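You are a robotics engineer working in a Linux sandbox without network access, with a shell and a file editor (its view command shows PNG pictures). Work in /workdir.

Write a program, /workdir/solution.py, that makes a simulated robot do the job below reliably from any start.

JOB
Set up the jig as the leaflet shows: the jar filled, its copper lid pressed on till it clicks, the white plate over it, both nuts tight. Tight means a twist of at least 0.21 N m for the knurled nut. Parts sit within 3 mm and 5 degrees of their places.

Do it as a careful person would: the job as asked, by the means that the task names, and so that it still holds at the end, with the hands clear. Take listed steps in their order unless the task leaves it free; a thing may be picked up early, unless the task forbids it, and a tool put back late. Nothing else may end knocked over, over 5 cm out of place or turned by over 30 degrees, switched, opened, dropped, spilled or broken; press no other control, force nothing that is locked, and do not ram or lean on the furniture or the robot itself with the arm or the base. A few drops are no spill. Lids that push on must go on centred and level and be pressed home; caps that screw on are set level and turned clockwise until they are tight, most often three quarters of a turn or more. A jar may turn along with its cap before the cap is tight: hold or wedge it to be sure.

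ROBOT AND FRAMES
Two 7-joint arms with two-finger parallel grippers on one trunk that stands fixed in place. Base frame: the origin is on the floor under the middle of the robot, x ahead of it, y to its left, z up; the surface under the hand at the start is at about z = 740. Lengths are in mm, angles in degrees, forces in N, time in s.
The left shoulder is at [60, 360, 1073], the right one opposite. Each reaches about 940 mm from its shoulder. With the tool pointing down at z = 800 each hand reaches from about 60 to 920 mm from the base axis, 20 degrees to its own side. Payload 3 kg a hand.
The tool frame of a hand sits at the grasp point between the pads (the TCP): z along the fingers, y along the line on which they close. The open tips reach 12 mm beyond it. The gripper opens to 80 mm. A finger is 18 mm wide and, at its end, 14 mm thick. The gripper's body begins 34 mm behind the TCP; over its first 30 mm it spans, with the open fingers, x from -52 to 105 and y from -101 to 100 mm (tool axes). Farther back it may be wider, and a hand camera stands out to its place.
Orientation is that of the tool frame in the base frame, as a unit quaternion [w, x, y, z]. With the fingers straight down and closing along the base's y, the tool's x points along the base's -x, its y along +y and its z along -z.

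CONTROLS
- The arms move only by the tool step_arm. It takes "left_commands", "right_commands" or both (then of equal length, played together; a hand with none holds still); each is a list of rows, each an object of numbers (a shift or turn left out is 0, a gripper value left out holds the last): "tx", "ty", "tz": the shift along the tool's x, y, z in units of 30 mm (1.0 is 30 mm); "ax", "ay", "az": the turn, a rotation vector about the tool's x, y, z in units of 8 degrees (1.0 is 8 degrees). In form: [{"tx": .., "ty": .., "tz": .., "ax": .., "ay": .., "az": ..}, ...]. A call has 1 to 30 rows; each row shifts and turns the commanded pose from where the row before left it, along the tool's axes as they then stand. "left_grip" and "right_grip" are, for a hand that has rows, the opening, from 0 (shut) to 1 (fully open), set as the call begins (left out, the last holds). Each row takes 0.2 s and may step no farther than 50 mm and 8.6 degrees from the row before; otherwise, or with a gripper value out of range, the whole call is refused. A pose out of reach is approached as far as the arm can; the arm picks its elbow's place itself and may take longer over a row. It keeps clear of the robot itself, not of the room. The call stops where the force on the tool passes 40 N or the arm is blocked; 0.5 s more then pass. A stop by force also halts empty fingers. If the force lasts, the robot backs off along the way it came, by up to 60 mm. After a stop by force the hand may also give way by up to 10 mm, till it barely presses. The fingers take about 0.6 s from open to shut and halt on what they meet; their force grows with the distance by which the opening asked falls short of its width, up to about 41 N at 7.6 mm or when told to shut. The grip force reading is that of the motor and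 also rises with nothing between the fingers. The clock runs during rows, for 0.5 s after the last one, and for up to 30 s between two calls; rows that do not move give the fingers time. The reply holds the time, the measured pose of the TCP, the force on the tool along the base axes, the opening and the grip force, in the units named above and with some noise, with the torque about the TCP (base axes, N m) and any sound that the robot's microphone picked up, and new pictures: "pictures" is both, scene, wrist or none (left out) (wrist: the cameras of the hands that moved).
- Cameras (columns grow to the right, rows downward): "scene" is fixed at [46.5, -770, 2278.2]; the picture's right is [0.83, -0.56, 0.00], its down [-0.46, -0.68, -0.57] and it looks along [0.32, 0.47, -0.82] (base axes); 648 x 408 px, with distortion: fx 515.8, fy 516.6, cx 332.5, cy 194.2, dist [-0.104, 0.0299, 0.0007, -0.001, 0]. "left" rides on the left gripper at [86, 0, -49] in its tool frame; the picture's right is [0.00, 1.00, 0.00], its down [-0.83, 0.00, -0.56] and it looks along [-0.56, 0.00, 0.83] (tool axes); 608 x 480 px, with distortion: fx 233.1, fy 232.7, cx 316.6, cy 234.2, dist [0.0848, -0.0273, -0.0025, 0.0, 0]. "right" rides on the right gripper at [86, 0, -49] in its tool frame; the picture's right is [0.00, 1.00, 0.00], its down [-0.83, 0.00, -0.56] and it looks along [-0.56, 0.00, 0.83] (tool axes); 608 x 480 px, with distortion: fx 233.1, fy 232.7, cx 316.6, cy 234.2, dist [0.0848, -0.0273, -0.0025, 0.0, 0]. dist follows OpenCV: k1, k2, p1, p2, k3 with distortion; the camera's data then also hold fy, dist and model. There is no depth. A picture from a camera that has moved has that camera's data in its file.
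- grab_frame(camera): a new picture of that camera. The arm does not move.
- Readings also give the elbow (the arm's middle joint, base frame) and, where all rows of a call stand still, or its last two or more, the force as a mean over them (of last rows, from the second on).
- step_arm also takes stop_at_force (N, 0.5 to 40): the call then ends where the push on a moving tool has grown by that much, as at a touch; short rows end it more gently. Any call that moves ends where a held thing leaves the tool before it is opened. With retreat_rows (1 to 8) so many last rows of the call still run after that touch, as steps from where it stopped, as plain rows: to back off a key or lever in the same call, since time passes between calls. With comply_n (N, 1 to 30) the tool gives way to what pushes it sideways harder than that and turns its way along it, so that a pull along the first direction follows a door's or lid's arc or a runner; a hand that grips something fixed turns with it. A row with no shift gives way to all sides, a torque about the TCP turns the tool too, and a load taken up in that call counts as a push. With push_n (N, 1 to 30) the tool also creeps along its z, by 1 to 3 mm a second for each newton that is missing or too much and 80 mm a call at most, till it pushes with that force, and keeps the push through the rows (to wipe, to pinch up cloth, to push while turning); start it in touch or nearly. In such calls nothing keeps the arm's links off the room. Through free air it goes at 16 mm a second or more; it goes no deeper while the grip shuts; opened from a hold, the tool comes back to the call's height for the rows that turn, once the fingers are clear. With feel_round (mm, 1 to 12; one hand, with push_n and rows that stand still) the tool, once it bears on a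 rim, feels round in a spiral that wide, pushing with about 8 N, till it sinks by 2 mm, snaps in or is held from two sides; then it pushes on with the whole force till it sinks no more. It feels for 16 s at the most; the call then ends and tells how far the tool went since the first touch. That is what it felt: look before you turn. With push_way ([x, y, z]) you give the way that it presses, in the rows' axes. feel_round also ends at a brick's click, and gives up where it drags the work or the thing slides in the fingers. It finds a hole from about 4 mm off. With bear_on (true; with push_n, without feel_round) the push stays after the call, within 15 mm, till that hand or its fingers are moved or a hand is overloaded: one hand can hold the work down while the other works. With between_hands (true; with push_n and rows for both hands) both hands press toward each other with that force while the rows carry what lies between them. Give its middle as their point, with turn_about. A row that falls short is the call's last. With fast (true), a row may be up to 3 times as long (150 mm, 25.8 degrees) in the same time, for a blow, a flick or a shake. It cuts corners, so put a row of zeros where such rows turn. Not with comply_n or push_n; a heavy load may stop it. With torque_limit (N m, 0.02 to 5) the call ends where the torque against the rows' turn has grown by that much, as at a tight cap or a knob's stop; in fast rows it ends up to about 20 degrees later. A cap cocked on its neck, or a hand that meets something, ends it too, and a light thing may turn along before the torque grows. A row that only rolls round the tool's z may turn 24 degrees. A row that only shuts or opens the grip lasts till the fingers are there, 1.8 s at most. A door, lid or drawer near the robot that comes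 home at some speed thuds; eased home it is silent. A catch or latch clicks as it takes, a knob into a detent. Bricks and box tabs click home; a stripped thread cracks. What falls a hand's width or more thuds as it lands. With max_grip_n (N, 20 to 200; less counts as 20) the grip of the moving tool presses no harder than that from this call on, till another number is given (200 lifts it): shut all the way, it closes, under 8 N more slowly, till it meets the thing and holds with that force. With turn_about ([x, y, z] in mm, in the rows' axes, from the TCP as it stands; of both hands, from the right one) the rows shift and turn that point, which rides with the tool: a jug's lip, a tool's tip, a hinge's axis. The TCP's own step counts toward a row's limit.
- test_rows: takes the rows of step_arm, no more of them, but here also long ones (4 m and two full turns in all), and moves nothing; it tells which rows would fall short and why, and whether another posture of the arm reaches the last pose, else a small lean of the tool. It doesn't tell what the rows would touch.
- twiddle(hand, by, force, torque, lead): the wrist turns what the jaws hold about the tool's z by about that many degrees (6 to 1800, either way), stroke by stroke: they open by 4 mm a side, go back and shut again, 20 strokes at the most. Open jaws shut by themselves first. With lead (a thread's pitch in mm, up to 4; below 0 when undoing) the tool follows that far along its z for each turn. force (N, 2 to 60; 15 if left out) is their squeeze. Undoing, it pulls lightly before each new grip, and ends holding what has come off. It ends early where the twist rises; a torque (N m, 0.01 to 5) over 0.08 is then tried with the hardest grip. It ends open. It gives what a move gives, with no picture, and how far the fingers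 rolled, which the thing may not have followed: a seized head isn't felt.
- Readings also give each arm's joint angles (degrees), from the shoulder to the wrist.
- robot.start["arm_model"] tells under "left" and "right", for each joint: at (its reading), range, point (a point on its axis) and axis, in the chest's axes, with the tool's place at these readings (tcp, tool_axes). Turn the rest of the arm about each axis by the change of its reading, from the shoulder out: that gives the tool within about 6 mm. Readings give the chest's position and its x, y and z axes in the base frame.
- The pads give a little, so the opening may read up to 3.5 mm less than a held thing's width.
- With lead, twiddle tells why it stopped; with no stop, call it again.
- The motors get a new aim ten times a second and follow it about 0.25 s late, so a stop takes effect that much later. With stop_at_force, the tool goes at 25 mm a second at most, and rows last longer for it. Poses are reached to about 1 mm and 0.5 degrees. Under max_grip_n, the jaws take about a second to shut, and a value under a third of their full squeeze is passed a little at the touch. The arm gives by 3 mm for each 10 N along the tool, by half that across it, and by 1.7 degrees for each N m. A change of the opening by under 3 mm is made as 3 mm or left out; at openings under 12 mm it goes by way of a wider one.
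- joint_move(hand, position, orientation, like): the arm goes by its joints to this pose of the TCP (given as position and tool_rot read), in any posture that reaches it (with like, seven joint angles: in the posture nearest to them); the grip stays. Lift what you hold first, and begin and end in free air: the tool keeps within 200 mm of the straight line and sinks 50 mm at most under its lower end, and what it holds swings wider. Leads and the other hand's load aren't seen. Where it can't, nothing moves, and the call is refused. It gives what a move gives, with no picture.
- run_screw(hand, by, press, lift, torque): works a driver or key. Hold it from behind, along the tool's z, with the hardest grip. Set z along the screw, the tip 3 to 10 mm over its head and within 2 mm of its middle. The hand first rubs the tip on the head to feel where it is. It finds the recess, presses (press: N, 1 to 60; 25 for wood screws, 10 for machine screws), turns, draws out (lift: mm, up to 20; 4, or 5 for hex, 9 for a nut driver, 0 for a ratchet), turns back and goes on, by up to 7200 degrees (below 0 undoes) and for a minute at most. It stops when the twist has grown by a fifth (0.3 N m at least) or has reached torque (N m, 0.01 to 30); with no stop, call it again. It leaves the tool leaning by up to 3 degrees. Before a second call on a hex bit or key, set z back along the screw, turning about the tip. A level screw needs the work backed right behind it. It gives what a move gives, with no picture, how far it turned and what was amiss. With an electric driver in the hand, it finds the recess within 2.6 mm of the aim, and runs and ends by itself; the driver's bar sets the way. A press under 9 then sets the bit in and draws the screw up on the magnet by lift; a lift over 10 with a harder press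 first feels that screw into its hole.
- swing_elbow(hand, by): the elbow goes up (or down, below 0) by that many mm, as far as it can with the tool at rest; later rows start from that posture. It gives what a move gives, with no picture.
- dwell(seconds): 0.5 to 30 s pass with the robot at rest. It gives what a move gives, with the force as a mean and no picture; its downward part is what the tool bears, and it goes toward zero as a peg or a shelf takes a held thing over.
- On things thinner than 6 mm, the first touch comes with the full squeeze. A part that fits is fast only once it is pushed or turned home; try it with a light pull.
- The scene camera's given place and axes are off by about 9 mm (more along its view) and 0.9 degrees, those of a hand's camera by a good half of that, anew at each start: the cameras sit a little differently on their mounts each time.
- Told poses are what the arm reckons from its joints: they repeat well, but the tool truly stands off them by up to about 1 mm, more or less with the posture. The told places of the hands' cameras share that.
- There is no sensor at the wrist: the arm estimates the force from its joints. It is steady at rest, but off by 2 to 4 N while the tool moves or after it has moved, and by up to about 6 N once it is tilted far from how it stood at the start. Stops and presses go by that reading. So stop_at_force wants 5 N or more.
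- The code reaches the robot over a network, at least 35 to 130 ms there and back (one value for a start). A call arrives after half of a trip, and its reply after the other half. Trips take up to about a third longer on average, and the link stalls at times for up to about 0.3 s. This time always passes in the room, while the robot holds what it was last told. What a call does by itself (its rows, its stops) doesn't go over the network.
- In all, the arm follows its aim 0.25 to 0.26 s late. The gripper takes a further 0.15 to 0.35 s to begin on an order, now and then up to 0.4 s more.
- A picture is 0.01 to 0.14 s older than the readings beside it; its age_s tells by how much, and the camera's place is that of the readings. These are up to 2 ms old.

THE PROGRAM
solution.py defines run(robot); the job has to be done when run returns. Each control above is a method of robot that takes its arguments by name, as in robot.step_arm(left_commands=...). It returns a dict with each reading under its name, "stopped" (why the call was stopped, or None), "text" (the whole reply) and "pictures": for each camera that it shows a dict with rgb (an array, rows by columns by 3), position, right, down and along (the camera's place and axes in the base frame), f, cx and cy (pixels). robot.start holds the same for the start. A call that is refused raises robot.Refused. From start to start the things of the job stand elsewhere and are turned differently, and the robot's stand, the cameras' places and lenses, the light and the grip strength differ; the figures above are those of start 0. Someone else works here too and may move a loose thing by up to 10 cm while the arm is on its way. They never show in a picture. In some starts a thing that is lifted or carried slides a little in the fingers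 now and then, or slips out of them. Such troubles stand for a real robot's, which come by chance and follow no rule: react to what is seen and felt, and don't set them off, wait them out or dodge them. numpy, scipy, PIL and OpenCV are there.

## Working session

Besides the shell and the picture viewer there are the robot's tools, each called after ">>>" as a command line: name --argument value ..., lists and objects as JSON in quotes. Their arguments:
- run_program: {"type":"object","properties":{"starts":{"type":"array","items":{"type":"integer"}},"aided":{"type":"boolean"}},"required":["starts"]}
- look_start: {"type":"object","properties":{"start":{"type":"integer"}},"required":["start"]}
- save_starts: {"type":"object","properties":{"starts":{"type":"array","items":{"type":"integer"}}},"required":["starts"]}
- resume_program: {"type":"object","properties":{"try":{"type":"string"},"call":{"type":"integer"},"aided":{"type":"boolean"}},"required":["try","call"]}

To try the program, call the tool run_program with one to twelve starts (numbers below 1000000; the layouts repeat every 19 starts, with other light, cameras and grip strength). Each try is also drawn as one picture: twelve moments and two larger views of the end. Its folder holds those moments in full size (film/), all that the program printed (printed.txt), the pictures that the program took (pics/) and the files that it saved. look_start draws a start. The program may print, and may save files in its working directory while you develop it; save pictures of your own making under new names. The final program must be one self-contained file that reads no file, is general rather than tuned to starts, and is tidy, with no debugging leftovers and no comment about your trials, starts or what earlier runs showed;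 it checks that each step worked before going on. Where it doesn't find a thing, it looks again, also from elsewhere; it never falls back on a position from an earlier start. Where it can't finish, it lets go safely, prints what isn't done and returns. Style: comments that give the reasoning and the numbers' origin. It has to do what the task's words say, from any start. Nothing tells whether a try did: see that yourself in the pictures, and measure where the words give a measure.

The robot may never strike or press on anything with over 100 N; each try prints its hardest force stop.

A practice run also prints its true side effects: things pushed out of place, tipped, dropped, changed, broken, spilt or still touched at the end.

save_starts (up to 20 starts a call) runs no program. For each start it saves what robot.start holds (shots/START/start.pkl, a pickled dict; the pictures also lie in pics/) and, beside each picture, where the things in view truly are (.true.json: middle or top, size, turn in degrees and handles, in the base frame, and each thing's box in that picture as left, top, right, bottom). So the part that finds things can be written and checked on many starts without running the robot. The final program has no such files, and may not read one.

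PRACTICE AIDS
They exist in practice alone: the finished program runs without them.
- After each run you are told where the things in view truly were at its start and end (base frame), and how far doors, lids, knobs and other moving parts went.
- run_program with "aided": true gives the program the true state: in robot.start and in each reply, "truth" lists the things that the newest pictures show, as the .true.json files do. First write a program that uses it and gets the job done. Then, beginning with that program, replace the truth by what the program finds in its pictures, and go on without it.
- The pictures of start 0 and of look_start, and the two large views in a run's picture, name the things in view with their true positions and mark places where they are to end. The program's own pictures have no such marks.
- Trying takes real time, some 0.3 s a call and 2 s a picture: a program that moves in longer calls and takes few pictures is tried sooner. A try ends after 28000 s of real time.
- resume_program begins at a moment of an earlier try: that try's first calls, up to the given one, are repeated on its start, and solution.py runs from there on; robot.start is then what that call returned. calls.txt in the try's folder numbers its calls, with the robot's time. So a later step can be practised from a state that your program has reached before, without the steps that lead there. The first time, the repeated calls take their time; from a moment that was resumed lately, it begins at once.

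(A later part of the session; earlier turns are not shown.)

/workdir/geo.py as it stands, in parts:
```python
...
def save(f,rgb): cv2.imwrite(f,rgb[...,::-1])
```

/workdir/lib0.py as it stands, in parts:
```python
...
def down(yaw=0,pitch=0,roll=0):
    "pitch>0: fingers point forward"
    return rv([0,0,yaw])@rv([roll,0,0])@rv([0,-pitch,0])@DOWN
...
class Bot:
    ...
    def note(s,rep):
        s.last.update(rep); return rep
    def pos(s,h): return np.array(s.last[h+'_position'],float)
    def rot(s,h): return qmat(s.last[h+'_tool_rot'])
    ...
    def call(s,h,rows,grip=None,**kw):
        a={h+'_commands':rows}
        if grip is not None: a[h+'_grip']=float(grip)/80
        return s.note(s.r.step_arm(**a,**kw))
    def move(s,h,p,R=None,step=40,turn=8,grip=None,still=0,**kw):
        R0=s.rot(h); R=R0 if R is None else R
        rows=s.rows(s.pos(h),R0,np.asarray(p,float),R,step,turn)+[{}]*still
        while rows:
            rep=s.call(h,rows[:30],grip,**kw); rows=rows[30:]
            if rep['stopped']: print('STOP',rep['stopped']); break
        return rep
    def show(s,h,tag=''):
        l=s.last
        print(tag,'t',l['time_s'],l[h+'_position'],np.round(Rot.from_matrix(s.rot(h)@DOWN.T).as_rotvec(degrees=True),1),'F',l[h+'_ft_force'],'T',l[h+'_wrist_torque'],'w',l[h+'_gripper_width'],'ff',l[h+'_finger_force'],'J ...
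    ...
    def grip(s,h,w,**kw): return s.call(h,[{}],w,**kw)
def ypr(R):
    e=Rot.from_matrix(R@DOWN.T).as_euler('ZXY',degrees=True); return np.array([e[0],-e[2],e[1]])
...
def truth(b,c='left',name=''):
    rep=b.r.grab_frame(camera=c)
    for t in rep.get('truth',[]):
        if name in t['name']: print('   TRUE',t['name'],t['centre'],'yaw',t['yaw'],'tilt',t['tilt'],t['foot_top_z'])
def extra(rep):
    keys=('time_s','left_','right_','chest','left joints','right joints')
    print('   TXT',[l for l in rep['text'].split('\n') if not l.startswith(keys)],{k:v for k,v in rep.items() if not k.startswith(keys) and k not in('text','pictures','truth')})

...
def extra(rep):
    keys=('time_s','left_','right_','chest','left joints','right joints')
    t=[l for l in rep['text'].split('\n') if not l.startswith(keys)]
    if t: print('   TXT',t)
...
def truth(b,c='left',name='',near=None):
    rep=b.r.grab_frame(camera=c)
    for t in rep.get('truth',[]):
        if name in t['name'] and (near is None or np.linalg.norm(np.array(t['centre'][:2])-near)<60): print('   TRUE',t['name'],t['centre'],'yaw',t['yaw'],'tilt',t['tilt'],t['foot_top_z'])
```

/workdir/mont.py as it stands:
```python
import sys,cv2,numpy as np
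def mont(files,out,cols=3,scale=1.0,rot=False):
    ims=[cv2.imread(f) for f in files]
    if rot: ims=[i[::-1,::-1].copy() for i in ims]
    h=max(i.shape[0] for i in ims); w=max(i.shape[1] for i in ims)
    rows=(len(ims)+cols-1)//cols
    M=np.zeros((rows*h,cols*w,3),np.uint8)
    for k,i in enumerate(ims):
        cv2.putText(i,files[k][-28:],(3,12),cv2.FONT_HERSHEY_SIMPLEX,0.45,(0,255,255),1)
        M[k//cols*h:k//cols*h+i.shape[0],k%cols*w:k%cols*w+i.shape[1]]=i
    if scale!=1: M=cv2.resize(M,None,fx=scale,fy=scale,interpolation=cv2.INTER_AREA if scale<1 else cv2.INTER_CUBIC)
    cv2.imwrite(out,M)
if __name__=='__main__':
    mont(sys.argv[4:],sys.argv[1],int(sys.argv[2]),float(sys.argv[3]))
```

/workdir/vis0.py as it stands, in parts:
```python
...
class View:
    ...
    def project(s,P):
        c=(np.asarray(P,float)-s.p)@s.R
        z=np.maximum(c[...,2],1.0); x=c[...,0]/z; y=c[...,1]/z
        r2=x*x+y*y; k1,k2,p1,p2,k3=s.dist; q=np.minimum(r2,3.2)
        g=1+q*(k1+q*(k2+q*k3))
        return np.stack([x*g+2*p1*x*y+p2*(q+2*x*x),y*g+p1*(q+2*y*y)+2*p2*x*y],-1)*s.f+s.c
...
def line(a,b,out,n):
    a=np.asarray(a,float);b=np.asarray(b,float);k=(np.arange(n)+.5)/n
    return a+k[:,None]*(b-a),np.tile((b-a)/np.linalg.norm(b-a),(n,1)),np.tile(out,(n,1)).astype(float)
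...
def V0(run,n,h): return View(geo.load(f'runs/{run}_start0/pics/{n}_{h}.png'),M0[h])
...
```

>>> resume_program --try "007_start0" --call 116 --aided true

```text
start 0: the program ran to its end; ended at 240 s after 69 calls; force stops 0; side effects: jig plate is still touched; picture: runs/008_start0/film.png
truly, at the start (base frame, mm): nest ring middle [847.0, -197.0, 749.0], turned -87.0 degrees; sample jar middle [804.0, 288.0, 811.0], turned -93.0 degrees; white hold-down plate middle [623.0, -185.0, 759.0], turned -87.0 degrees; sample bundle middle [593.0, 373.0, 795.0], turned -76.0 degrees; sample bundle middle [672.0, 378.0, 795.0], turned -93.0 degrees; sample bundle middle [798.0, 405.0, 795.0], turned -75.0 degrees; black spacer middle [795.0, -95.0, 752.0], turned -103.0 degrees; thick washer middle [739.0, -190.0, 744.0], turned -121.0 degrees; black spacer middle [755.0, -94.0, 752.0], turned -112.0 degrees; thick washer middle [719.0, -311.0, 744.0], turned -70.0 degrees; copper sample lid middle [598.0, 219.0, 747.0], turned -93.0 degrees; knurled nut middle [771.0, -340.0, 748.0], turned -84.0 degrees; knurled nut middle [823.0, -324.0, 748.0], turned -81.0 degrees; plate rest middle [623.0, -185.0, 747.0], turned -87.0 degrees
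truly, at the end (base frame, mm): nest ring middle [740.0, 49.0, 761.0], turned -87.0 degrees; sample jar middle [741.0, 48.0, 827.0], turned -95.0 degrees; white hold-down plate middle [740.0, 50.0, 948.0], turned -90.0 degrees; sample bundle middle [754.0, 22.0, 815.0], turned -160.0 degrees; sample bundle middle [720.0, 48.0, 815.0], turned -74.0 degrees; black spacer middle [795.0, -95.0, 752.0], turned -103.0 degrees; thick washer middle [739.0, -190.0, 744.0], turned -121.0 degrees; black spacer middle [755.0, -94.0, 752.0], turned -112.0 degrees; thick washer middle [719.0, -311.0, 744.0], turned -70.0 degrees; copper sample lid middle [741.0, 48.0, 894.0], turned -92.0 degrees; knurled nut middle [771.0, -340.0, 748.0], turned -84.0 degrees; knurled nut middle [823.0, -324.0, 748.0], turned -81.0 degrees; leaflet middle [1048.0, 33.0, 873.0], turned -93.0 degrees; plate rest middle [623.0, -185.0, 747.0], turned -87.0 degrees
[740.7, 49.0, 902.0] [-0.   0.5 -0.1] F [-6.0, 2.0, 30.9] T [0.34, -0.02, 0.1] w 71.2 ff 0.0
   TRUE copper sample lid [742.0, 49.0, 894.0] yaw -93.0 tilt 0 [887.0, 901.0]
   TRUE sample jar [742.0, 49.0, 827.0] yaw -95.0 tilt 0 [756.0, 898.0]
   TRUE copper sample lid [741.0, 48.0, 894.0] yaw -92.0 tilt 0 [887.0, 901.0]
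   TXT ["stopped in row 4 (right hand): the force on the tool changed by as much as was asked; the commanded pose now lies on the row's line, as far along as the tool got"]
   TXT ["stopped in row 2 (right hand): the force on the tool changed by as much as was asked; the commanded pose now lies on the row's line, as far along as the tool got"]
grip 193.1 [795.0, -94.9, 901.3] [60.   0.1  0.2] F [-1.1, -0.4, 2.4] T [0.21, 0.39, 0.17] w 0.0 ff 31.4
   TRUE black spacer [795.0, -95.0, 752.0] yaw -103.0 tilt 0 [740.0, 765.0]
   TRUE black spacer [755.0, -94.0, 752.0] yaw -112.0 tilt 0 [740.0, 765.0]
 197.6 [740.0, -46.0, 965.7] [-0.   0.1  0. ] F [-0.8, -1.2, -1.0] T [0.16, 0.0, 0.29] w 0.0 ff 31.7
   TRUE black spacer [755.0, -94.0, 752.0] yaw -112.0 tilt 0 [740.0, 765.0]
   TXT ["stopped in row 8 (right hand): the force on the tool changed by as much as was asked; the commanded pose now lies on the row's line, as far along as the tool got"]
down 200.0 [739.6, -45.8, 948.1] [-0.   0.1  0. ] F [-0.7, -1.7, -0.4] T [0.19, 0.03, 0.32] w 0.0 ff 31.5
   TRUE black spacer [755.0, -94.0, 752.0] yaw -112.0 tilt 0 [740.0, 765.0]
   TRUE black spacer [755.0, -94.0, 752.0] yaw -112.0 tilt 0 [740.0, 765.0]
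grip 209.3 [739.1, -189.7, 752.6] [-0.   0.1  0. ] F [-0.3, 1.5, -1.1] T [-0.13, 0.21, 0.1] w 23.2 ff 40.9
   TRUE thick washer [739.0, -190.0, 791.0] yaw -121.0 tilt 0 [787.0, 795.0]
grip 221.1 [770.8, -339.8, 755.6] [-0.   0.1  0. ] F [-1.2, -0.5, -0.2] T [0.12, 0.02, 0.14] w 28.8 ff 41.3
   TRUE knurled nut [771.0, -340.0, 793.0] yaw -84.0 tilt 0 [784.0, 802.0]
   TRUE knurled nut [823.0, -324.0, 748.0] yaw -81.0 tilt 0 [740.0, 757.0]
grip 233.6 [622.9, -185.6, 762.0] [92.9  0.2 -0.2] F [0.1, 0.4, -0.6] T [0.15, 0.24, 0.1] w 57.6 ff 40.5
   TRUE white hold-down plate [623.0, -185.0, 796.0] yaw -87.0 tilt 0 [791.0, 801.0]
   TRUE plate rest [623.0, -185.0, 747.0] yaw -87.0 tilt 0 [740.0, 754.0]
 239.8 [740.2, 49.6, 951.2] [90.  -0.  -0.2] F [-3.2, 0.2, -1.3] T [-0.09, -0.15, 0.08] w 57.6 ff 40.7
   TRUE white hold-down plate [740.0, 50.0, 948.0] yaw -90.0 tilt 0 [943.0, 954.0]
   TRUE plate rest [623.0, -185.0, 747.0] yaw -87.0 tilt 0 [740.0, 754.0]
```

```bash
cd /workdir; head -c 2300 runs/008*/printed.txt; ls runs/008*/pics/*.png | xargs -n1 basename | tr '\n' ' '
```

```text
 165.3 [738.9, 49.7, 924.9] [-0.  -0.  -0.1] F [-2.8, -0.8, -1.1] T [0.14, -0.41, 0.04] w 71.2 ff 0.0
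   TRUE copper sample lid [739.0, 50.0, 917.0] yaw -93.0 tilt 0 [909.0, 924.0]
   TXT ["stopped in row 14 (left hand): the force on the tool changed by as much as was asked; the commanded pose now lies on the row's line, as far along as the tool got"]
touch 168.8 [739.3, 49.8, 903.6] [-0.  -0.  -0.1] F [-1.1, -0.1, 2.1] T [0.17, -0.22, 0.11] w 71.2 ff 0.1
   TRUE copper sample lid [740.0, 50.0, 895.0] yaw -93.0 tilt 0 [888.0, 903.0]
push10 171.1 [739.5, 49.6, 903.3] [-0.   0.1 -0.2] F [-2.4, 0.9, 9.7] T [0.12, -0.21, 0.1] w 71.2 ff 0.1
   TRUE copper sample lid [740.0, 50.0, 895.0] yaw -93.0 tilt 0 [888.0, 902.0]
   TRUE sample jar [740.0, 50.0, 827.0] yaw -95.0 tilt 0 [756.0, 898.0]
   TXT ['heard: snap']
push20 173.5 [739.8, 49.3, 902.3] [-0.   0.2 -0.1] F [-4.5, 1.4, 20.1] T [0.26, -0.08, 0.1] w 71.2 ff 0.1
   TRUE copper sample lid [741.0, 49.0, 894.0] yaw -93.0 tilt 0 [887.0, 901.0]
   TRUE sample jar [740.0, 49.0, 827.0] yaw -95.0 tilt 0 [756.0, 898.0]
push30 176.0 [740.7, 49.0, 902.0] [-0.   0.5 -0.1] F [-6.0, 2.0, 30.9] T [0.34, -0.02, 0.1] w 71.2 ff 0.0
   TRUE copper sample lid [742.0, 49.0, 894.0] yaw -93.0 tilt 0 [887.0, 901.0]
   TRUE sample jar [742.0, 49.0, 827.0] yaw -95.0 tilt 0 [756.0, 898.0]
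   TRUE copper sample lid [741.0, 48.0, 894.0] yaw -92.0 tilt 0 [887.0, 901.0]
   TXT ["stopped in row 4 (right hand): the force on the tool changed by as much as was asked; the commanded pose now lies on the row's line, as far along as the tool got"]
   TXT ["stopped in row 2 (right hand): the force on the tool changed by as much as was asked; the commanded pose now lies on the row's line, as far along as the tool got"]
grip 193.1 [795.0, -94.9, 901.3] [60.   0.1  0.2] F [-1.1, -0.4, 2.4] T [0.21, 0.39, 0.17] w 0.0 ff 31.4
   TRUE black spacer [795.0, -95.0, 752.0] yaw -103.0 tilt 0 [740.0, 765.0]
   TRUE black spacer [755.0, -94.0, 752.0] yaw -112.0 tilt 0 [740.0, 765.0]
 197.6 [740.0, -46.0, 965.7] [-0.   0.1  0. ] F [-0.8, -1.2, -1.0] T [0.16, 0.0, 0.29] w 0.0 ff 31.7
   TRUE black spacer [755.0, -94.0, 752.0] yaw -112.0 tilt 0 [740.0, 765.0]
   TXT ["stopped in row 8 (right hand): the force on the tool changed by as much as was asked; the commanded 143_left.png 149_left.png 151_left.png 153_left.png 154_left.png 156_left.png 157_left.png 160_left.png 161_left.png 164_left.png 170_right.png 173_right.png 177_right.png 179_right.png 183_right.png 186_right.png 188_right.png 191_right.png 198_right.png 200_right.png 203_right.png 209_right.png 214_right.png 219_right.png 
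```

```bash
cd /workdir; python3 - <<'E'
from mont import mont
import glob
a=sorted(glob.glob('runs/006_start0/pics/*.png'));print([x[-14:-4] for x in a])
mont([a[4],a[10],'runs/007_start0/pics/094_left.png','runs/007_start0/pics/131_left.png']+['runs/008_start0/pics/'+n+'.png' for n in '149_left 164_left 191_right 203_right 219_right'.split()],'v/a.png',3,1,True)
E
```

```text
['s/000_left', '/000_right', '/000_scene', '/024_right', '/030_right', '/032_right', '/034_right', '/037_right', 's/042_left', 's/045_left', 's/048_left', 's/054_left', 's/056_left', 's/059_left', 's/061_left']
```

View /workdir/v/a.png

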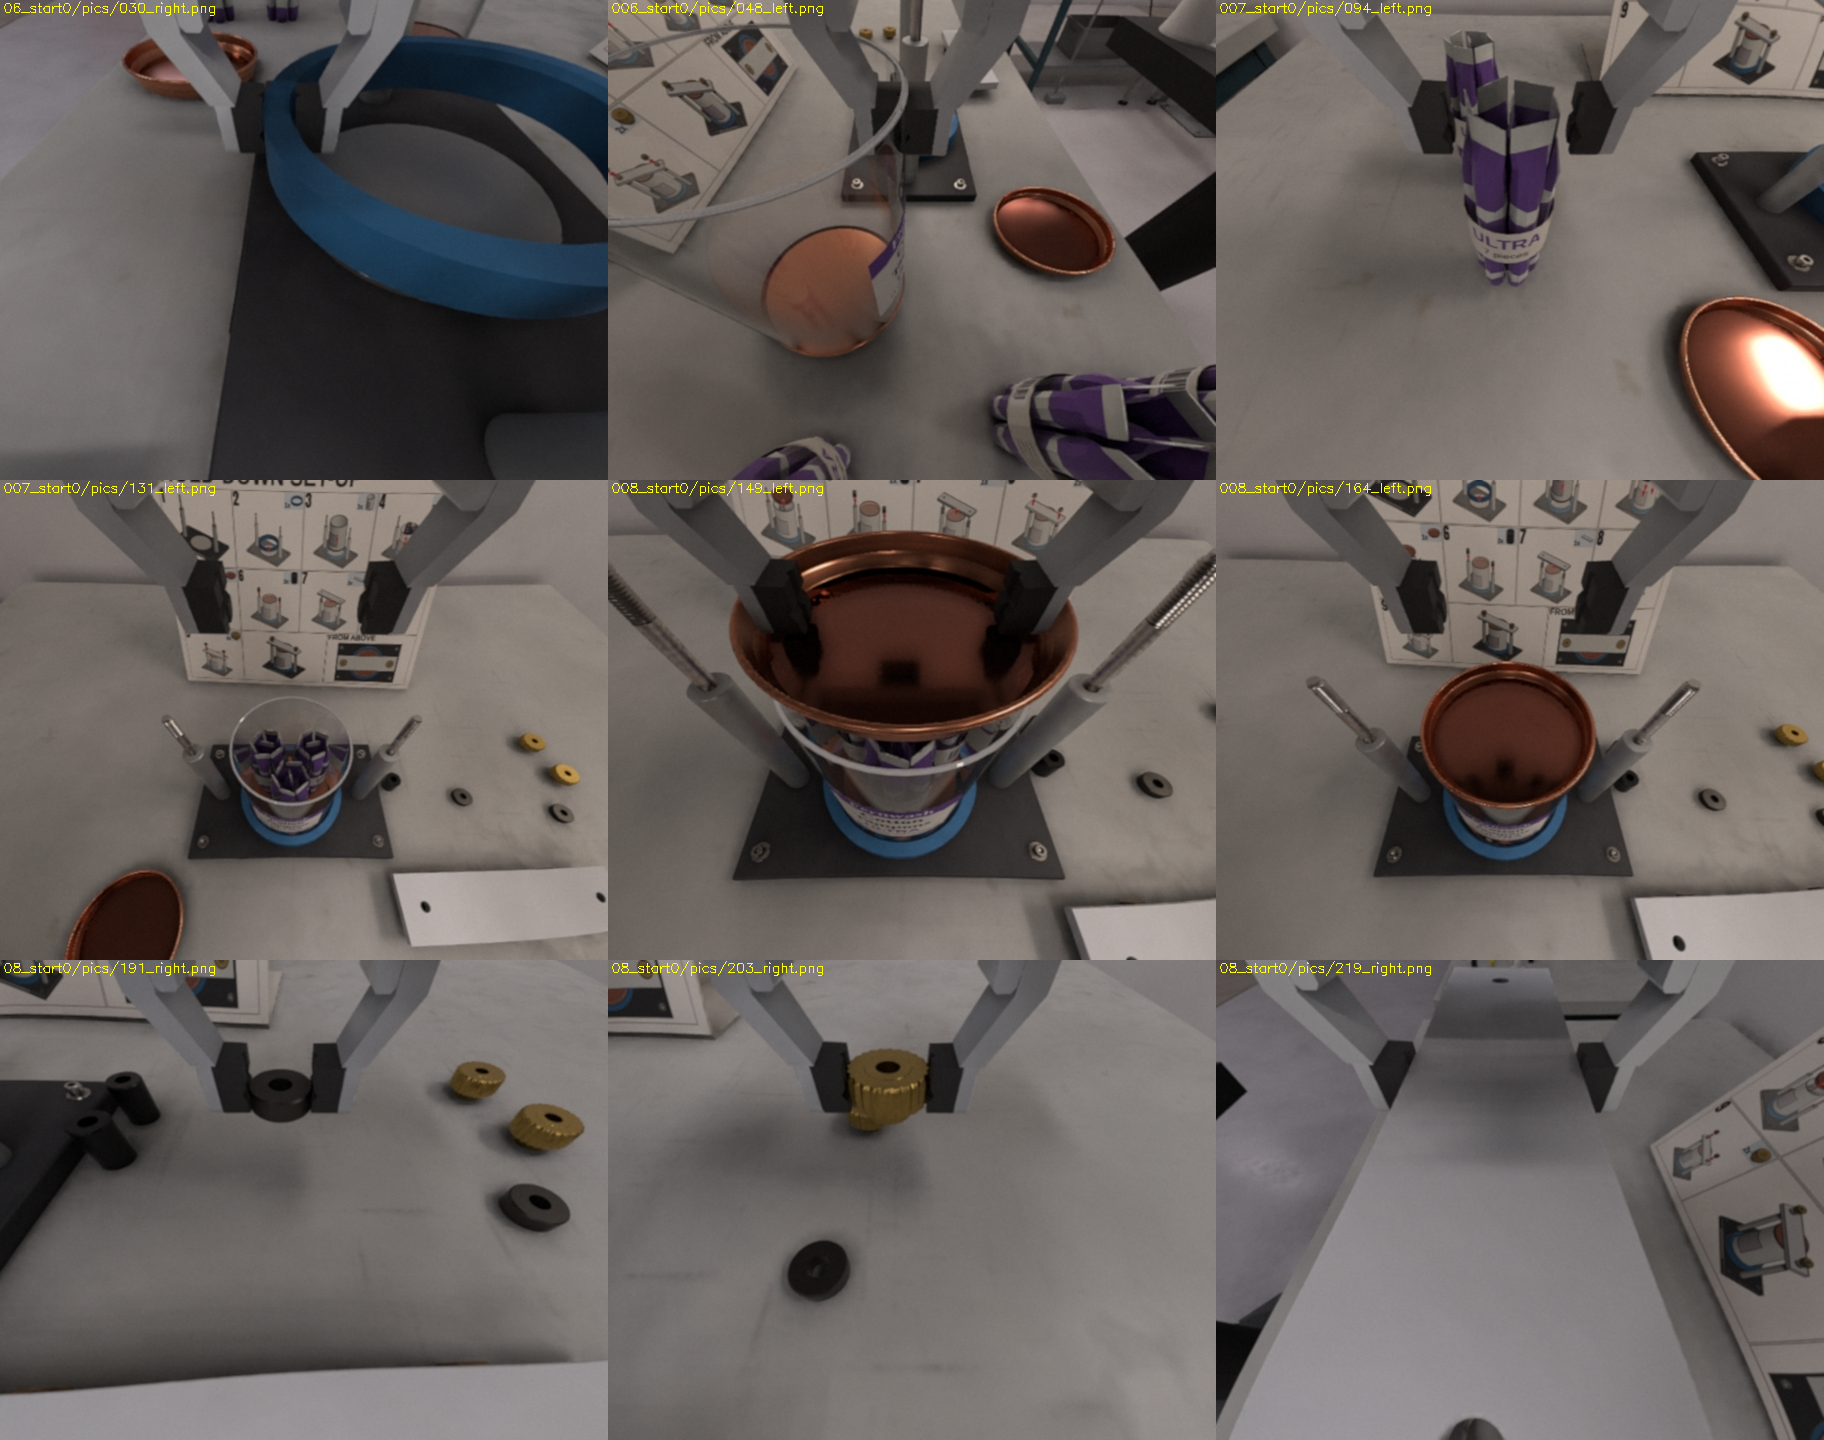

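```bash
cd /workdir; python3 - <<'E'
from vis0 import *
from lib0 import down
def oslice(v,c,e,w,z0,z1,res=.5):
    Z,U=np.meshgrid(np.arange(z1,z0,-res),np.arange(-w,w,res),indexing='ij')
    P=np.array(c)+U[...,None]*np.array(e)+Z[...,None]*np.array([0,0,1.]);uv=v.project(P).astype(np.float32)
    im=np.clip(cv2.remap(v.rgb,uv[...,0],uv[...,1],cv2.INTER_CUBIC)*1.4,0,255).astype(np.uint8)
    for z in range(0,int(z1),25):
        k=int((z1-z)/res);cv2.line(im,(0,k),(im.shape[1],k),(255,0,0) if z%50==0 else (255,200,0));cv2.putText(im,str(z),(2,k-2),0,.4,(255,0,0))
    for u in range(-150,150,25):
        k=int((u+w)/res);cv2.line(im,(k,0),(k,im.shape[0]),(255,0,0) if u%50==0 else (255,200,0));cv2.putText(im,str(u),(k,im.shape[0]-4),0,.4,(255,0,0))
    return im
print(V0('005','078','right').p)
geo.save('v/a.png',np.hstack([oslice(V0('005',n,'right'),[560,100,1030.5],[1,0,0],150,-20,270) for n in ('067','078','081')]))
E
```

```text
[ 563.25800127 -163.10674216 1031.52157869]
```

View /workdir/v/a.png

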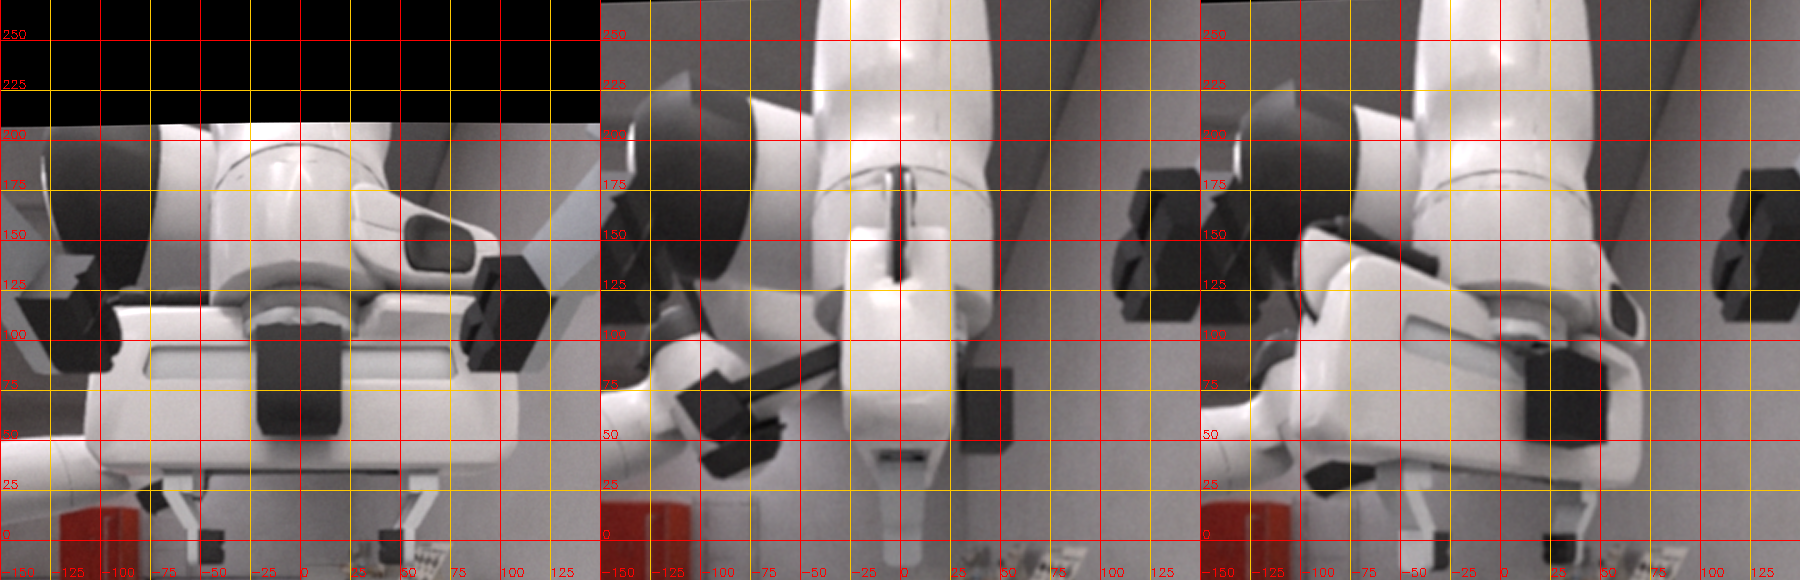

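```bash
cd /workdir; sed -n 130,142p runs/008_start0/calls.txt; cat > exp.py <<'E'
def onstud(b,h,s,z0,z1,name,off=(0,0)):
    s=np.array(s)+off
    b.move(h,[*b.pos(h)[:2],985]);b.move(h,[*s,985],down(0));b.move(h,[*s,z0],still=2);b.show(h,name);truth(b,h,name,s)
    rep=b.move(h,[*s,z1],step=3,stop_at_force=6);b.show(h,'down');truth(b,h,name,s)
    if b.pos(h)[2]>z0-8 and name!='nut':
        extra(b.call(h,[{}]*3,push_n=8,feel_round=4));b.show(h,'felt');b.cmd.pop(h);truth(b,h,name,s)
        b.move(h,[*b.pos(h)[:2],z1],step=3,stop_at_force=6);b.show(h,'down');truth(b,h,name,s)
def pick(b,h,xy,z,R,w=45):
    p=np.array([*xy,z]);b.move(h,[*b.pos(h)[:2],985]);b.move(h,p-R[:,2]*(985-z)/-R[2,2] if 0 else [*xy,985],R,grip=w);b.move(h,[*xy,z+25],stop_at_force=15 if name_c[0] else None) if 0 else b.move(h,[*xy,z+25]);b.move(h,p,step=8,stop_at_force=8);b.grip(h,0,max_grip_n=200);b.show(h,'grip');b.move(h,[*xy,z+30],step=10)
def relay(b,z,R,w=45):
    h='right';b.move(h,[*b.pos(h)[:2],985]);b.move(h,[590,60,985],R);b.move(h,[590,60,z+15]);b.move(h,[590,60,z-2],step=3,stop_at_force=6);b.grip(h,w);b.move(h,[590,60,985]);b.move(h,[560,-300,1000],down(0))
def run(robot):
    b=Bot(robot);b.note(robot.dwell(seconds=.5));L=(740,146);Rr=(740,-46)
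    h='right'
    pick(b,h,(795,-95),764,down(138));onstud(b,h,Rr,965,900,'spacer');b.grip(h,35);b.move(h,[*Rr,985]);truth(b,h,'spacer',Rr)
    pick(b,h,(755,-94),757,down(107,35));relay(b,757,down(30,35))
    h='left';pick(b,h,(590,60),764,down(0));onstud(b,h,L,965,900,'spacer',(1.5,0));b.grip(h,35);b.move(h,[*L,985]);truth(b,h,'spacer',L);b.move(h,[560,330,1000])
    h='right';pick(b,h,(623,-185),765,down(93),80);b.move(h,[623,-185,985]);b.move(h,[740,50,985],down(90));b.move(h,[740,50,952],still=2);b.show(h);truth(b,h,'plate')
    b.move(h,[740,50,905],step=3,stop_at_force=6);b.show(h,'down');truth(b,h,'plate');b.grip(h,68);b.move(h,[740,50,985]);truth(b,h,'plate')
    pick(b,h,(739,-190),752.5,down(0));onstud(b,h,Rr,952,915,'washer');b.grip(h,40);b.move(h,[*Rr,985]);truth(b,h,'washer',Rr)
    pick(b,h,(771,-340),754,down(0));onstud(b,h,Rr,955,935,'nut')
    for i in range(5):
        rep=b.note(robot.twiddle(hand=h,by=1080,force=20,torque=.3,lead=1.25));extra(rep);b.show(h,'tw');truth(b,h,'nut',Rr)
E
cat lib0.py exp.py > solution.py
```

```text
130 176.0 s step_arm
131 176.1 s grab_frame
132 176.2 s grab_frame
133 177.6 s step_arm
134 178.8 s step_arm
135 178.9 s grab_frame
136 181.3 s step_arm
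137 183.6 s step_arm
138 185.2 s step_arm
139 190.3 s step_arm
140 190.4 s grab_frame
141 191.6 s step_arm
142 193.1 s step_arm
```

>>> resume_program --try "008_start0" --call 136 --aided true

```text
start 0: the program ran to its end; ended at 624 s after 101 calls; force stops 0; side effects: none; picture: runs/009_start0/film.png
truly, at the start (base frame, mm): nest ring middle [847.0, -197.0, 749.0], turned -87.0 degrees; sample jar middle [804.0, 288.0, 811.0], turned -93.0 degrees; white hold-down plate middle [623.0, -185.0, 759.0], turned -87.0 degrees; sample bundle middle [593.0, 373.0, 795.0], turned -76.0 degrees; sample bundle middle [672.0, 378.0, 795.0], turned -93.0 degrees; sample bundle middle [798.0, 405.0, 795.0], turned -75.0 degrees; black spacer middle [795.0, -95.0, 752.0], turned -103.0 degrees; thick washer middle [739.0, -190.0, 744.0], turned -121.0 degrees; black spacer middle [755.0, -94.0, 752.0], turned -112.0 degrees; thick washer middle [719.0, -311.0, 744.0], turned -70.0 degrees; copper sample lid middle [598.0, 219.0, 747.0], turned -93.0 degrees; knurled nut middle [771.0, -340.0, 748.0], turned -84.0 degrees; knurled nut middle [823.0, -324.0, 748.0], turned -81.0 degrees; plate rest middle [623.0, -185.0, 747.0], turned -87.0 degrees
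truly, at the end (base frame, mm): nest ring middle [740.0, 49.0, 761.0], turned -87.0 degrees; sample jar middle [741.0, 48.0, 827.0], turned -95.0 degrees; white hold-down plate middle [740.0, 49.0, 907.0], turned -90.0 degrees; sample bundle middle [756.0, 72.0, 815.0], turned -14.0 degrees; sample bundle middle [754.0, 22.0, 815.0], turned -160.0 degrees; sample bundle middle [720.0, 48.0, 815.0], turned -74.0 degrees; black spacer middle [740.0, -46.0, 890.0], turned 118.0 degrees; thick washer middle [740.0, -46.0, 916.0], turned -121.0 degrees; black spacer middle [740.0, 145.0, 890.0], turned 168.0 degrees; thick washer middle [719.0, -311.0, 744.0], turned -70.0 degrees; copper sample lid middle [741.0, 48.0, 894.0], turned -92.0 degrees; knurled nut middle [740.0, -45.0, 929.0], turned -109.0 degrees; knurled nut middle [823.0, -324.0, 748.0], turned -81.0 degrees; plate rest middle [623.0, -185.0, 747.0], turned -87.0 degrees; leaflet middle [1048.0, 33.0, 873.0], turned -93.0 degrees
.2, -0.1] T [0.13, 0.13, 0.19] w 23.2 ff 41.0
washer 300.3 [739.8, -46.5, 952.2] [-0.  -0.1  0.1] F [-0.8, -0.4, -0.9] T [0.06, -0.14, 0.08] w 23.2 ff 40.7
   TRUE thick washer [740.0, -46.0, 944.0] yaw -121.0 tilt 0 [940.0, 948.0]
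   TXT ["stopped in row 13 (right hand): the force on the tool changed by as much as was asked; the commanded pose now lies on the row's line, as far along as the tool got"]
down 303.5 [739.8, -45.9, 925.1] [-0.  -0.1  0.1] F [-2.1, -1.7, -1.4] T [0.03, 0.0, 0.12] w 23.2 ff 41.1
   TRUE thick washer [740.0, -46.0, 917.0] yaw -121.0 tilt 0 [912.0, 921.0]
   TRUE thick washer [740.0, -46.0, 916.0] yaw -121.0 tilt 0 [912.0, 920.0]
grip 313.8 [770.2, -340.4, 753.9] [-0.  -0.   0.1] F [0.7, -0.7, -1.6] T [0.16, 0.31, 0.26] w 28.8 ff 40.9
nut 320.2 [739.5, -46.1, 955.3] [-0.  -0.1  0.1] F [0.5, -0.7, -1.0] T [0.05, 0.18, -0.05] w 28.8 ff 41.2
   TRUE knurled nut [740.0, -46.0, 950.0] yaw -84.0 tilt 0 [941.0, 958.0]
   TXT ["stopped in row 7 (right hand): the force on the tool changed by as much as was asked; the commanded pose now lies on the row's line, as far along as the tool got"]
down 322.3 [739.3, -45.2, 941.9] [-0.  -0.   0.1] F [-1.4, 0.5, -0.4] T [0.0, -0.06, 0.18] w 28.8 ff 41.5
   TRUE knurled nut [740.0, -45.0, 936.0] yaw -84.0 tilt 0 [928.0, 945.0]
   TXT ['fingers rolled: 990.0', 'strokes: 7']
tw 387.5 [740.3, -44.8, 938.1] [-90.5   0.2   0. ] F [-1.6, -1.3, -1.8] T [0.19, -0.28, 0.15] w 44.8 ff 0.1
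   TRUE knurled nut [740.0, -45.0, 933.0] yaw 7.0 tilt 0 [924.0, 941.0]
   TXT ['fingers rolled: 890.0', 'strokes: 6']
tw 452.2 [740.4, -45.6, 935.3] [-81.5  -0.8   0.1] F [-2.0, 0.7, -1.3] T [-0.08, -0.04, 0.23] w 45.2 ff 0.1
   TRUE knurled nut [740.0, -45.0, 930.0] yaw -156.0 tilt 0 [921.0, 938.0]
   TXT ['fingers rolled: 489.0', 'strokes: 8']
tw 516.6 [739.8, -45.0, 934.4] [-58.1  -0.6  -0.1] F [-0.3, -1.1, -1.2] T [0.1, 0.27, 0.1] w 44.4 ff 0.1
   TRUE knurled nut [740.0, -45.0, 929.0] yaw -104.0 tilt 0 [920.0, 937.0]
   TXT ['fingers rolled: 697.0', 'strokes: 8']
tw 594.6 [739.6, -45.5, 934.9] [23.2  0.4  0.2] F [-0.1, 0.1, 0.1] T [0.06, 0.17, 0.02] w 44.8 ff 0.0
   TRUE knurled nut [740.0, -45.0, 929.0] yaw -108.0 tilt 0 [920.0, 937.0]
   TXT ['fingers rolled: 237.0', 'strokes: 4', 'stopped: the twist at the wrist rose to the torque asked for']
tw 624.2 [739.7, -45.4, 935.2] [20.8  0.6  0. ] F [0.0, 1.2, 0.2] T [-0.21, 0.24, 0.15] w 44.8 ff 0.2
   TRUE knurled nut [740.0, -45.0, 929.0] yaw -109.0 tilt 0 [920.0, 937.0]
```

```bash
cd /workdir; head -c 3300 runs/009*/printed.txt | sed 's/the force on the tool changed by.*//'
```

```text
grip 192.9 [795.4, -95.1, 764.4] [ 1.381e+02  0.000e+00 -1.000e-01] F [-1.9, -1.6, 0.4] T [0.29, -0.19, 0.37] w 19.2 ff 41.2
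spacer 201.3 [740.1, -46.1, 965.1] [-0.2 -0.   0. ] F [0.1, 0.3, -1.7] T [0.13, 0.16, -0.01] w 19.2 ff 41.3
   TRUE black spacer [740.0, -46.0, 953.0] yaw 119.0 tilt 0 [941.0, 966.0]
   TRUE black spacer [755.0, -94.0, 752.0] yaw -112.0 tilt 0 [740.0, 765.0]
   TXT ["stopped in row 22 (right hand): 
down 206.7 [740.4, -45.7, 901.8] [-0.2 -0.   0. ] F [-0.1, -1.0, 0.9] T [0.05, 0.11, 0.28] w 19.2 ff 40.7
   TRUE black spacer [740.0, -46.0, 890.0] yaw 119.0 tilt 0 [877.0, 902.0]
   TRUE black spacer [755.0, -94.0, 752.0] yaw -112.0 tilt 0 [740.0, 765.0]
   TRUE black spacer [740.0, -46.0, 890.0] yaw 119.0 tilt 0 [877.0, 902.0]
   TRUE black spacer [755.0, -94.0, 752.0] yaw -112.0 tilt 0 [740.0, 765.0]
   TXT ["stopped in row 4 (right hand): 
grip 219.4 [755.4, -94.2, 761.1] [106.8  35.   -0.3] F [-0.8, 0.5, -0.2] T [-0.12, 0.15, 0.2] w 18.8 ff 41.2
   TXT ["stopped in row 6 (right hand): 
grip 244.3 [589.3, 59.4, 764.5] [ 0.1 -0.   0. ] F [-1.9, 1.6, 0.9] T [-0.11, -0.21, 0.08] w 18.8 ff 41.0
spacer 249.9 [741.3, 146.0, 965.0] [ 0.1 -0.   0. ] F [-1.1, -0.3, -0.6] T [0.07, -0.12, 0.02] w 18.8 ff 41.1
   TRUE black spacer [742.0, 146.0, 953.0] yaw 171.0 tilt 0 [941.0, 966.0]
   TXT ["stopped in row 4 (left hand): 
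down 251.3 [741.3, 146.0, 960.1] [ 0.1 -0.   0. ] F [-3.4, 1.4, 1.2] T [-0.09, -0.45, 0.15] w 18.8 ff 40.7
   TRUE black spacer [742.0, 146.0, 948.0] yaw 170.0 tilt 0 [936.0, 961.0]
   TXT ['the left tool went since the first touch: [-2.5, -0.8, -58.0]', 'stopped in row 3 (left hand): it sank and bears again, or is held from two sides; the commanded pose is now the measured one']
felt 259.0 [739.2, 145.0, 901.9] [ 0.2  1.  -0.1] F [-3.1, 0.5, 1.0] T [-0.03, -0.54, 0.13] w 18.8 ff 40.2
   TRUE black spacer [740.0, 145.0, 890.0] yaw 168.0 tilt 2 [877.0, 903.0]
down 259.9 [739.3, 144.9, 901.8] [ 0.2  1.  -0.1] F [-4.4, 0.9, 4.2] T [-0.01, -0.54, 0.13] w 18.8 ff 41.3
   TRUE black spacer [740.0, 145.0, 890.0] yaw 168.0 tilt 2 [877.0, 903.0]
   TRUE black spacer [740.0, 145.0, 890.0] yaw 168.0 tilt 0 [877.0, 902.0]
grip 274.0 [622.4, -185.3, 765.3] [93.   0.1  0.1] F [-0.2, -0.8, -0.3] T [0.03, 0.11, 0.18] w 57.6 ff 40.9
 280.1 [740.5, 49.7, 952.1] [89.9  0.2  0. ] F [-1.0, -2.0, -1.2] T [0.39, 0.22, 0.07] w 57.6 ff 41.6
   TRUE white hold-down plate [740.0, 50.0, 946.0] yaw -90.0 tilt 0 [941.0, 951.0]
   TRUE plate rest [623.0, -185.0, 747.0] yaw -87.0 tilt 0 [740.0, 754.0]
   TXT ["stopped in row 13 (right hand): 
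down 283.5 [740.0, 49.4, 919.2] [90.   0.2  0. ] F [1
```

```bash
cd /workdir; tail -12 runs/009_start0/calls.txt | head -6; cat > exp.py <<'E'
def run(robot):
    b=Bot(robot);b.note(robot.dwell(seconds=.5));Rr=(740,-46);h='right'
    def yaw():
        return [t['yaw'] for t in robot.grab_frame(camera=h)['truth'] if 'nut' in t['name'] and t['centre'][2]>900]
    b.move(h,[*Rr,934.5],down(150),still=2);b.show(h,'free')
    for k in range(3):
        b.call(h,[{'az':1}]*3+[{}]*2);b.show(h,'free cw')
    b.cmd={};b.move(h,[*Rr,934.5],down(150),still=2)
    for s in range(4):
        b.grip(h,0,max_grip_n=200);b.show(h,'grip')
        for k in range(5):
            rep=b.call(h,[{'az':1.}]*5+[{}]*2,torque_limit=.2);extra(rep);b.show(h,f'turn {yaw()}')
            if rep['stopped']: break
        if rep['stopped']: break
        b.grip(h,45);b.cmd={};b.move(h,[*Rr,934.5],down(150),still=2)
    for k in range(10):
        rep=b.call(h,[{'az':.5}]*2+[{}]*2);extra(rep);b.show(h,f'more {yaw()}')
        if abs(b.last['right_wrist_torque'][2])>.9: break
E
cat lib0.py exp.py > solution.py
```

```text
226 322.3 s step_arm
227 322.4 s grab_frame
228 387.5 s twiddle
229 387.6 s grab_frame
230 452.2 s twiddle
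231 452.4 s grab_frame
```

>>> resume_program --try "009_start0" --call 231 --aided true

```text
start 0: the program ran to its end; ended at 490 s after 32 calls; force stops 0; side effects: jig nut is still touched; picture: runs/010_start0/film.png
truly, at the start (base frame, mm): nest ring middle [847.0, -197.0, 749.0], turned -87.0 degrees; sample jar middle [804.0, 288.0, 811.0], turned -93.0 degrees; white hold-down plate middle [623.0, -185.0, 759.0], turned -87.0 degrees; sample bundle middle [593.0, 373.0, 795.0], turned -76.0 degrees; sample bundle middle [672.0, 378.0, 795.0], turned -93.0 degrees; sample bundle middle [798.0, 405.0, 795.0], turned -75.0 degrees; black spacer middle [795.0, -95.0, 752.0], turned -103.0 degrees; thick washer middle [739.0, -190.0, 744.0], turned -121.0 degrees; black spacer middle [755.0, -94.0, 752.0], turned -112.0 degrees; thick washer middle [719.0, -311.0, 744.0], turned -70.0 degrees; copper sample lid middle [598.0, 219.0, 747.0], turned -93.0 degrees; knurled nut middle [771.0, -340.0, 748.0], turned -84.0 degrees; knurled nut middle [823.0, -324.0, 748.0], turned -81.0 degrees; plate rest middle [623.0, -185.0, 747.0], turned -87.0 degrees
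truly, at the end (base frame, mm): nest ring middle [740.0, 49.0, 761.0], turned -87.0 degrees; sample jar middle [741.0, 48.0, 827.0], turned -95.0 degrees; white hold-down plate middle [740.0, 50.0, 907.0], turned -90.0 degrees; sample bundle middle [756.0, 72.0, 815.0], turned -14.0 degrees; sample bundle middle [754.0, 22.0, 815.0], turned -160.0 degrees; sample bundle middle [720.0, 48.0, 815.0], turned -74.0 degrees; black spacer middle [740.0, -46.0, 890.0], turned 119.0 degrees; thick washer middle [740.0, -46.0, 916.0], turned -121.0 degrees; black spacer middle [740.0, 145.0, 890.0], turned 166.0 degrees; thick washer middle [719.0, -311.0, 744.0], turned -70.0 degrees; copper sample lid middle [741.0, 48.0, 894.0], turned -92.0 degrees; knurled nut middle [740.0, -45.0, 929.0], turned 58.0 degrees; knurled nut middle [823.0, -324.0, 748.0], turned -81.0 degrees; plate rest middle [623.0, -185.0, 747.0], turned -87.0 degrees; leaflet middle [1048.0, 33.0, 873.0], turned -93.0 degrees
free 461.0 [739.5, -44.5, 933.8] [ 1.499e+02  1.000e-01 -2.000e-01] F [-1.2, -0.1, -0.8] T [-0.05, -0.05, -0.07] w 44.4 ff 0.0
free cw 462.6 [739.6, -44.4, 933.5] [ 1.257e+02  1.000e-01 -2.000e-01] F [-3.3, 0.8, -1.0] T [-0.03, -0.14, 0.22] w 44.4 ff 0.1
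free cw 464.2 [739.8, -45.0, 933.4] [101.9   0.2  -0.3] F [-0.7, -0.7, -1.7] T [0.05, -0.04, 0.16] w 44.4 ff 0.0
free cw 465.8 [740.3, -44.1, 933.4] [77.9  0.3 -0.1] F [-0.9, -0.3, -1.5] T [-0.09, 0.09, 0.02] w 44.4 ff 0.0
grip 470.6 [740.0, -45.0, 935.0] [1.499e+02 2.000e-01 1.000e-01] F [3.3, 2.8, -0.8] T [0.01, 0.08, 0.07] w 28.8 ff 40.2
turn [164.0] 473.0 [740.1, -44.9, 934.9] [ 1.1e+02 -1.0e-01  1.0e-01] F [0.3, 1.4, -0.9] T [0.07, -0.19, 0.03] w 28.8 ff 40.8
   TXT ['stopped in row 4 (right hand): the torque grew by the amount asked; the commanded pose is now the measured one']
turn [138.0] 474.6 [740.2, -44.9, 934.8] [84.9  0.1  0.1] F [-2.6, 0.9, -1.8] T [-0.14, -0.19, 0.27] w 28.8 ff 40.9
more [130.0] 476.1 [740.2, -44.9, 934.8] [76.9  0.2  0.3] F [-2.1, -1.5, -1.0] T [0.17, 0.06, 0.01] w 28.8 ff 41.3
more [122.0] 477.7 [740.3, -44.9, 934.7] [69.   0.1  0.2] F [-3.8, -2.6, 0.4] T [0.2, -0.1, 0.02] w 28.8 ff 41.3
more [114.0] 479.2 [740.3, -44.9, 934.7] [61.   0.2  0.1] F [0.0, -1.5, 1.2] T [0.26, 0.02, 0.2] w 28.8 ff 40.7
more [106.0] 480.7 [740.3, -44.9, 934.7] [52.8  0.2  0.3] F [1.4, -1.5, -0.9] T [0.28, 0.18, 0.13] w 28.8 ff 41.2
more [98.0] 482.2 [740.3, -44.9, 934.7] [44.9  0.2  0.3] F [-2.1, -2.7, 0.1] T [0.19, 0.24, 0.21] w 28.8 ff 40.7
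more [90.0] 483.8 [740.3, -45.0, 934.6] [37.   0.3  0.4] F [1.2, -1.4, -2.3] T [0.05, 0.35, 0.02] w 28.8 ff 41.1
more [82.0] 485.3 [740.3, -45.0, 934.6] [29.1  0.2  0.4] F [1.0, -0.4, -1.6] T [-0.13, 0.26, 0.17] w 28.8 ff 41.3
more [74.0] 486.8 [740.4, -45.0, 934.6] [21.   0.1  0.3] F [-1.2, -0.9, -2.7] T [0.09, 0.15, 0.08] w 28.8 ff 41.2
more [66.0] 488.3 [740.4, -45.0, 934.5] [12.9  0.1  0.5] F [-0.2, -1.6, -0.7] T [0.07, 0.29, -0.04] w 28.8 ff 41.0
more [58.0] 489.8 [740.4, -45.1, 934.5] [4.9 0.  0.5] F [-0.8, 0.7, -1.7] T [0.06, 0.11, 0.01] w 28.8 ff 40.6
```

```bash
cd /workdir; head -c 2500 runs/010*/printed.txt
```

```text
free 461.0 [739.5, -44.5, 933.8] [ 1.499e+02  1.000e-01 -2.000e-01] F [-1.2, -0.1, -0.8] T [-0.05, -0.05, -0.07] w 44.4 ff 0.0
free cw 462.6 [739.6, -44.4, 933.5] [ 1.257e+02  1.000e-01 -2.000e-01] F [-3.3, 0.8, -1.0] T [-0.03, -0.14, 0.22] w 44.4 ff 0.1
free cw 464.2 [739.8, -45.0, 933.4] [101.9   0.2  -0.3] F [-0.7, -0.7, -1.7] T [0.05, -0.04, 0.16] w 44.4 ff 0.0
free cw 465.8 [740.3, -44.1, 933.4] [77.9  0.3 -0.1] F [-0.9, -0.3, -1.5] T [-0.09, 0.09, 0.02] w 44.4 ff 0.0
grip 470.6 [740.0, -45.0, 935.0] [1.499e+02 2.000e-01 1.000e-01] F [3.3, 2.8, -0.8] T [0.01, 0.08, 0.07] w 28.8 ff 40.2
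turn [164.0] 473.0 [740.1, -44.9, 934.9] [ 1.1e+02 -1.0e-01  1.0e-01] F [0.3, 1.4, -0.9] T [0.07, -0.19, 0.03] w 28.8 ff 40.8
   TXT ['stopped in row 4 (right hand): the torque grew by the amount asked; the commanded pose is now the measured one']
turn [138.0] 474.6 [740.2, -44.9, 934.8] [84.9  0.1  0.1] F [-2.6, 0.9, -1.8] T [-0.14, -0.19, 0.27] w 28.8 ff 40.9
more [130.0] 476.1 [740.2, -44.9, 934.8] [76.9  0.2  0.3] F [-2.1, -1.5, -1.0] T [0.17, 0.06, 0.01] w 28.8 ff 41.3
more [122.0] 477.7 [740.3, -44.9, 934.7] [69.   0.1  0.2] F [-3.8, -2.6, 0.4] T [0.2, -0.1, 0.02] w 28.8 ff 41.3
more [114.0] 479.2 [740.3, -44.9, 934.7] [61.   0.2  0.1] F [0.0, -1.5, 1.2] T [0.26, 0.02, 0.2] w 28.8 ff 40.7
more [106.0] 480.7 [740.3, -44.9, 934.7] [52.8  0.2  0.3] F [1.4, -1.5, -0.9] T [0.28, 0.18, 0.13] w 28.8 ff 41.2
more [98.0] 482.2 [740.3, -44.9, 934.7] [44.9  0.2  0.3] F [-2.1, -2.7, 0.1] T [0.19, 0.24, 0.21] w 28.8 ff 40.7
more [90.0] 483.8 [740.3, -45.0, 934.6] [37.   0.3  0.4] F [1.2, -1.4, -2.3] T [0.05, 0.35, 0.02] w 28.8 ff 41.1
more [82.0] 485.3 [740.3, -45.0, 934.6] [29.1  0.2  0.4] F [1.0, -0.4, -1.6] T [-0.13, 0.26, 0.17] w 28.8 ff 41.3
more [74.0] 486.8 [740.4, -45.0, 934.6] [21.   0.1  0.3] F [-1.2, -0.9, -2.7] T [0.09, 0.15, 0.08] w 28.8 ff 41.2
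more [66.0] 488.3 [740.4, -45.0, 934.5] [12.9  0.1  0.5] F [-0.2, -1.6, -0.7] T [0.07, 0.29, -0.04] w 28.8 ff 41.0
more [58.0] 489.8 [740.4, -45.1, 934.5] [4.9 0.  0.5] F [-0.8, 0.7, -1.7] T [0.06, 0.11, 0.01] w 28.8 ff 40.6
```

```bash
cd /workdir; tail -1 runs/010_start0/calls.txt; cat > exp.py <<'E'
def run(robot):
    b=Bot(robot);b.note(robot.dwell(seconds=.5));Rr=(740,-45);h='right'
    def yaw():
        return [t['yaw'] for t in robot.grab_frame(camera=h)['truth'] if 'nut' in t['name'] and t['centre'][2]>900]
    for s in range(4):
        b.grip(h,45);b.cmd={};b.move(h,[*Rr,934.3],down(150),still=2)
        b.grip(h,0,max_grip_n=200)
        for k in range(18):
            rep=b.call(h,[{'az':.5}]*2+[{}]*2);extra(rep);print(round(ypr(b.rot(h))[0],1),yaw(),b.last['right_wrist_torque'][2],b.last['right_gripper_width'],end=' | ')
            if b.last['right_wrist_torque'][2]>.5: s+=.1
            if s%1>.75: return
        print()
E
cat lib0.py exp.py > solution.py
```

```text
263 489.9 s grab_frame
```

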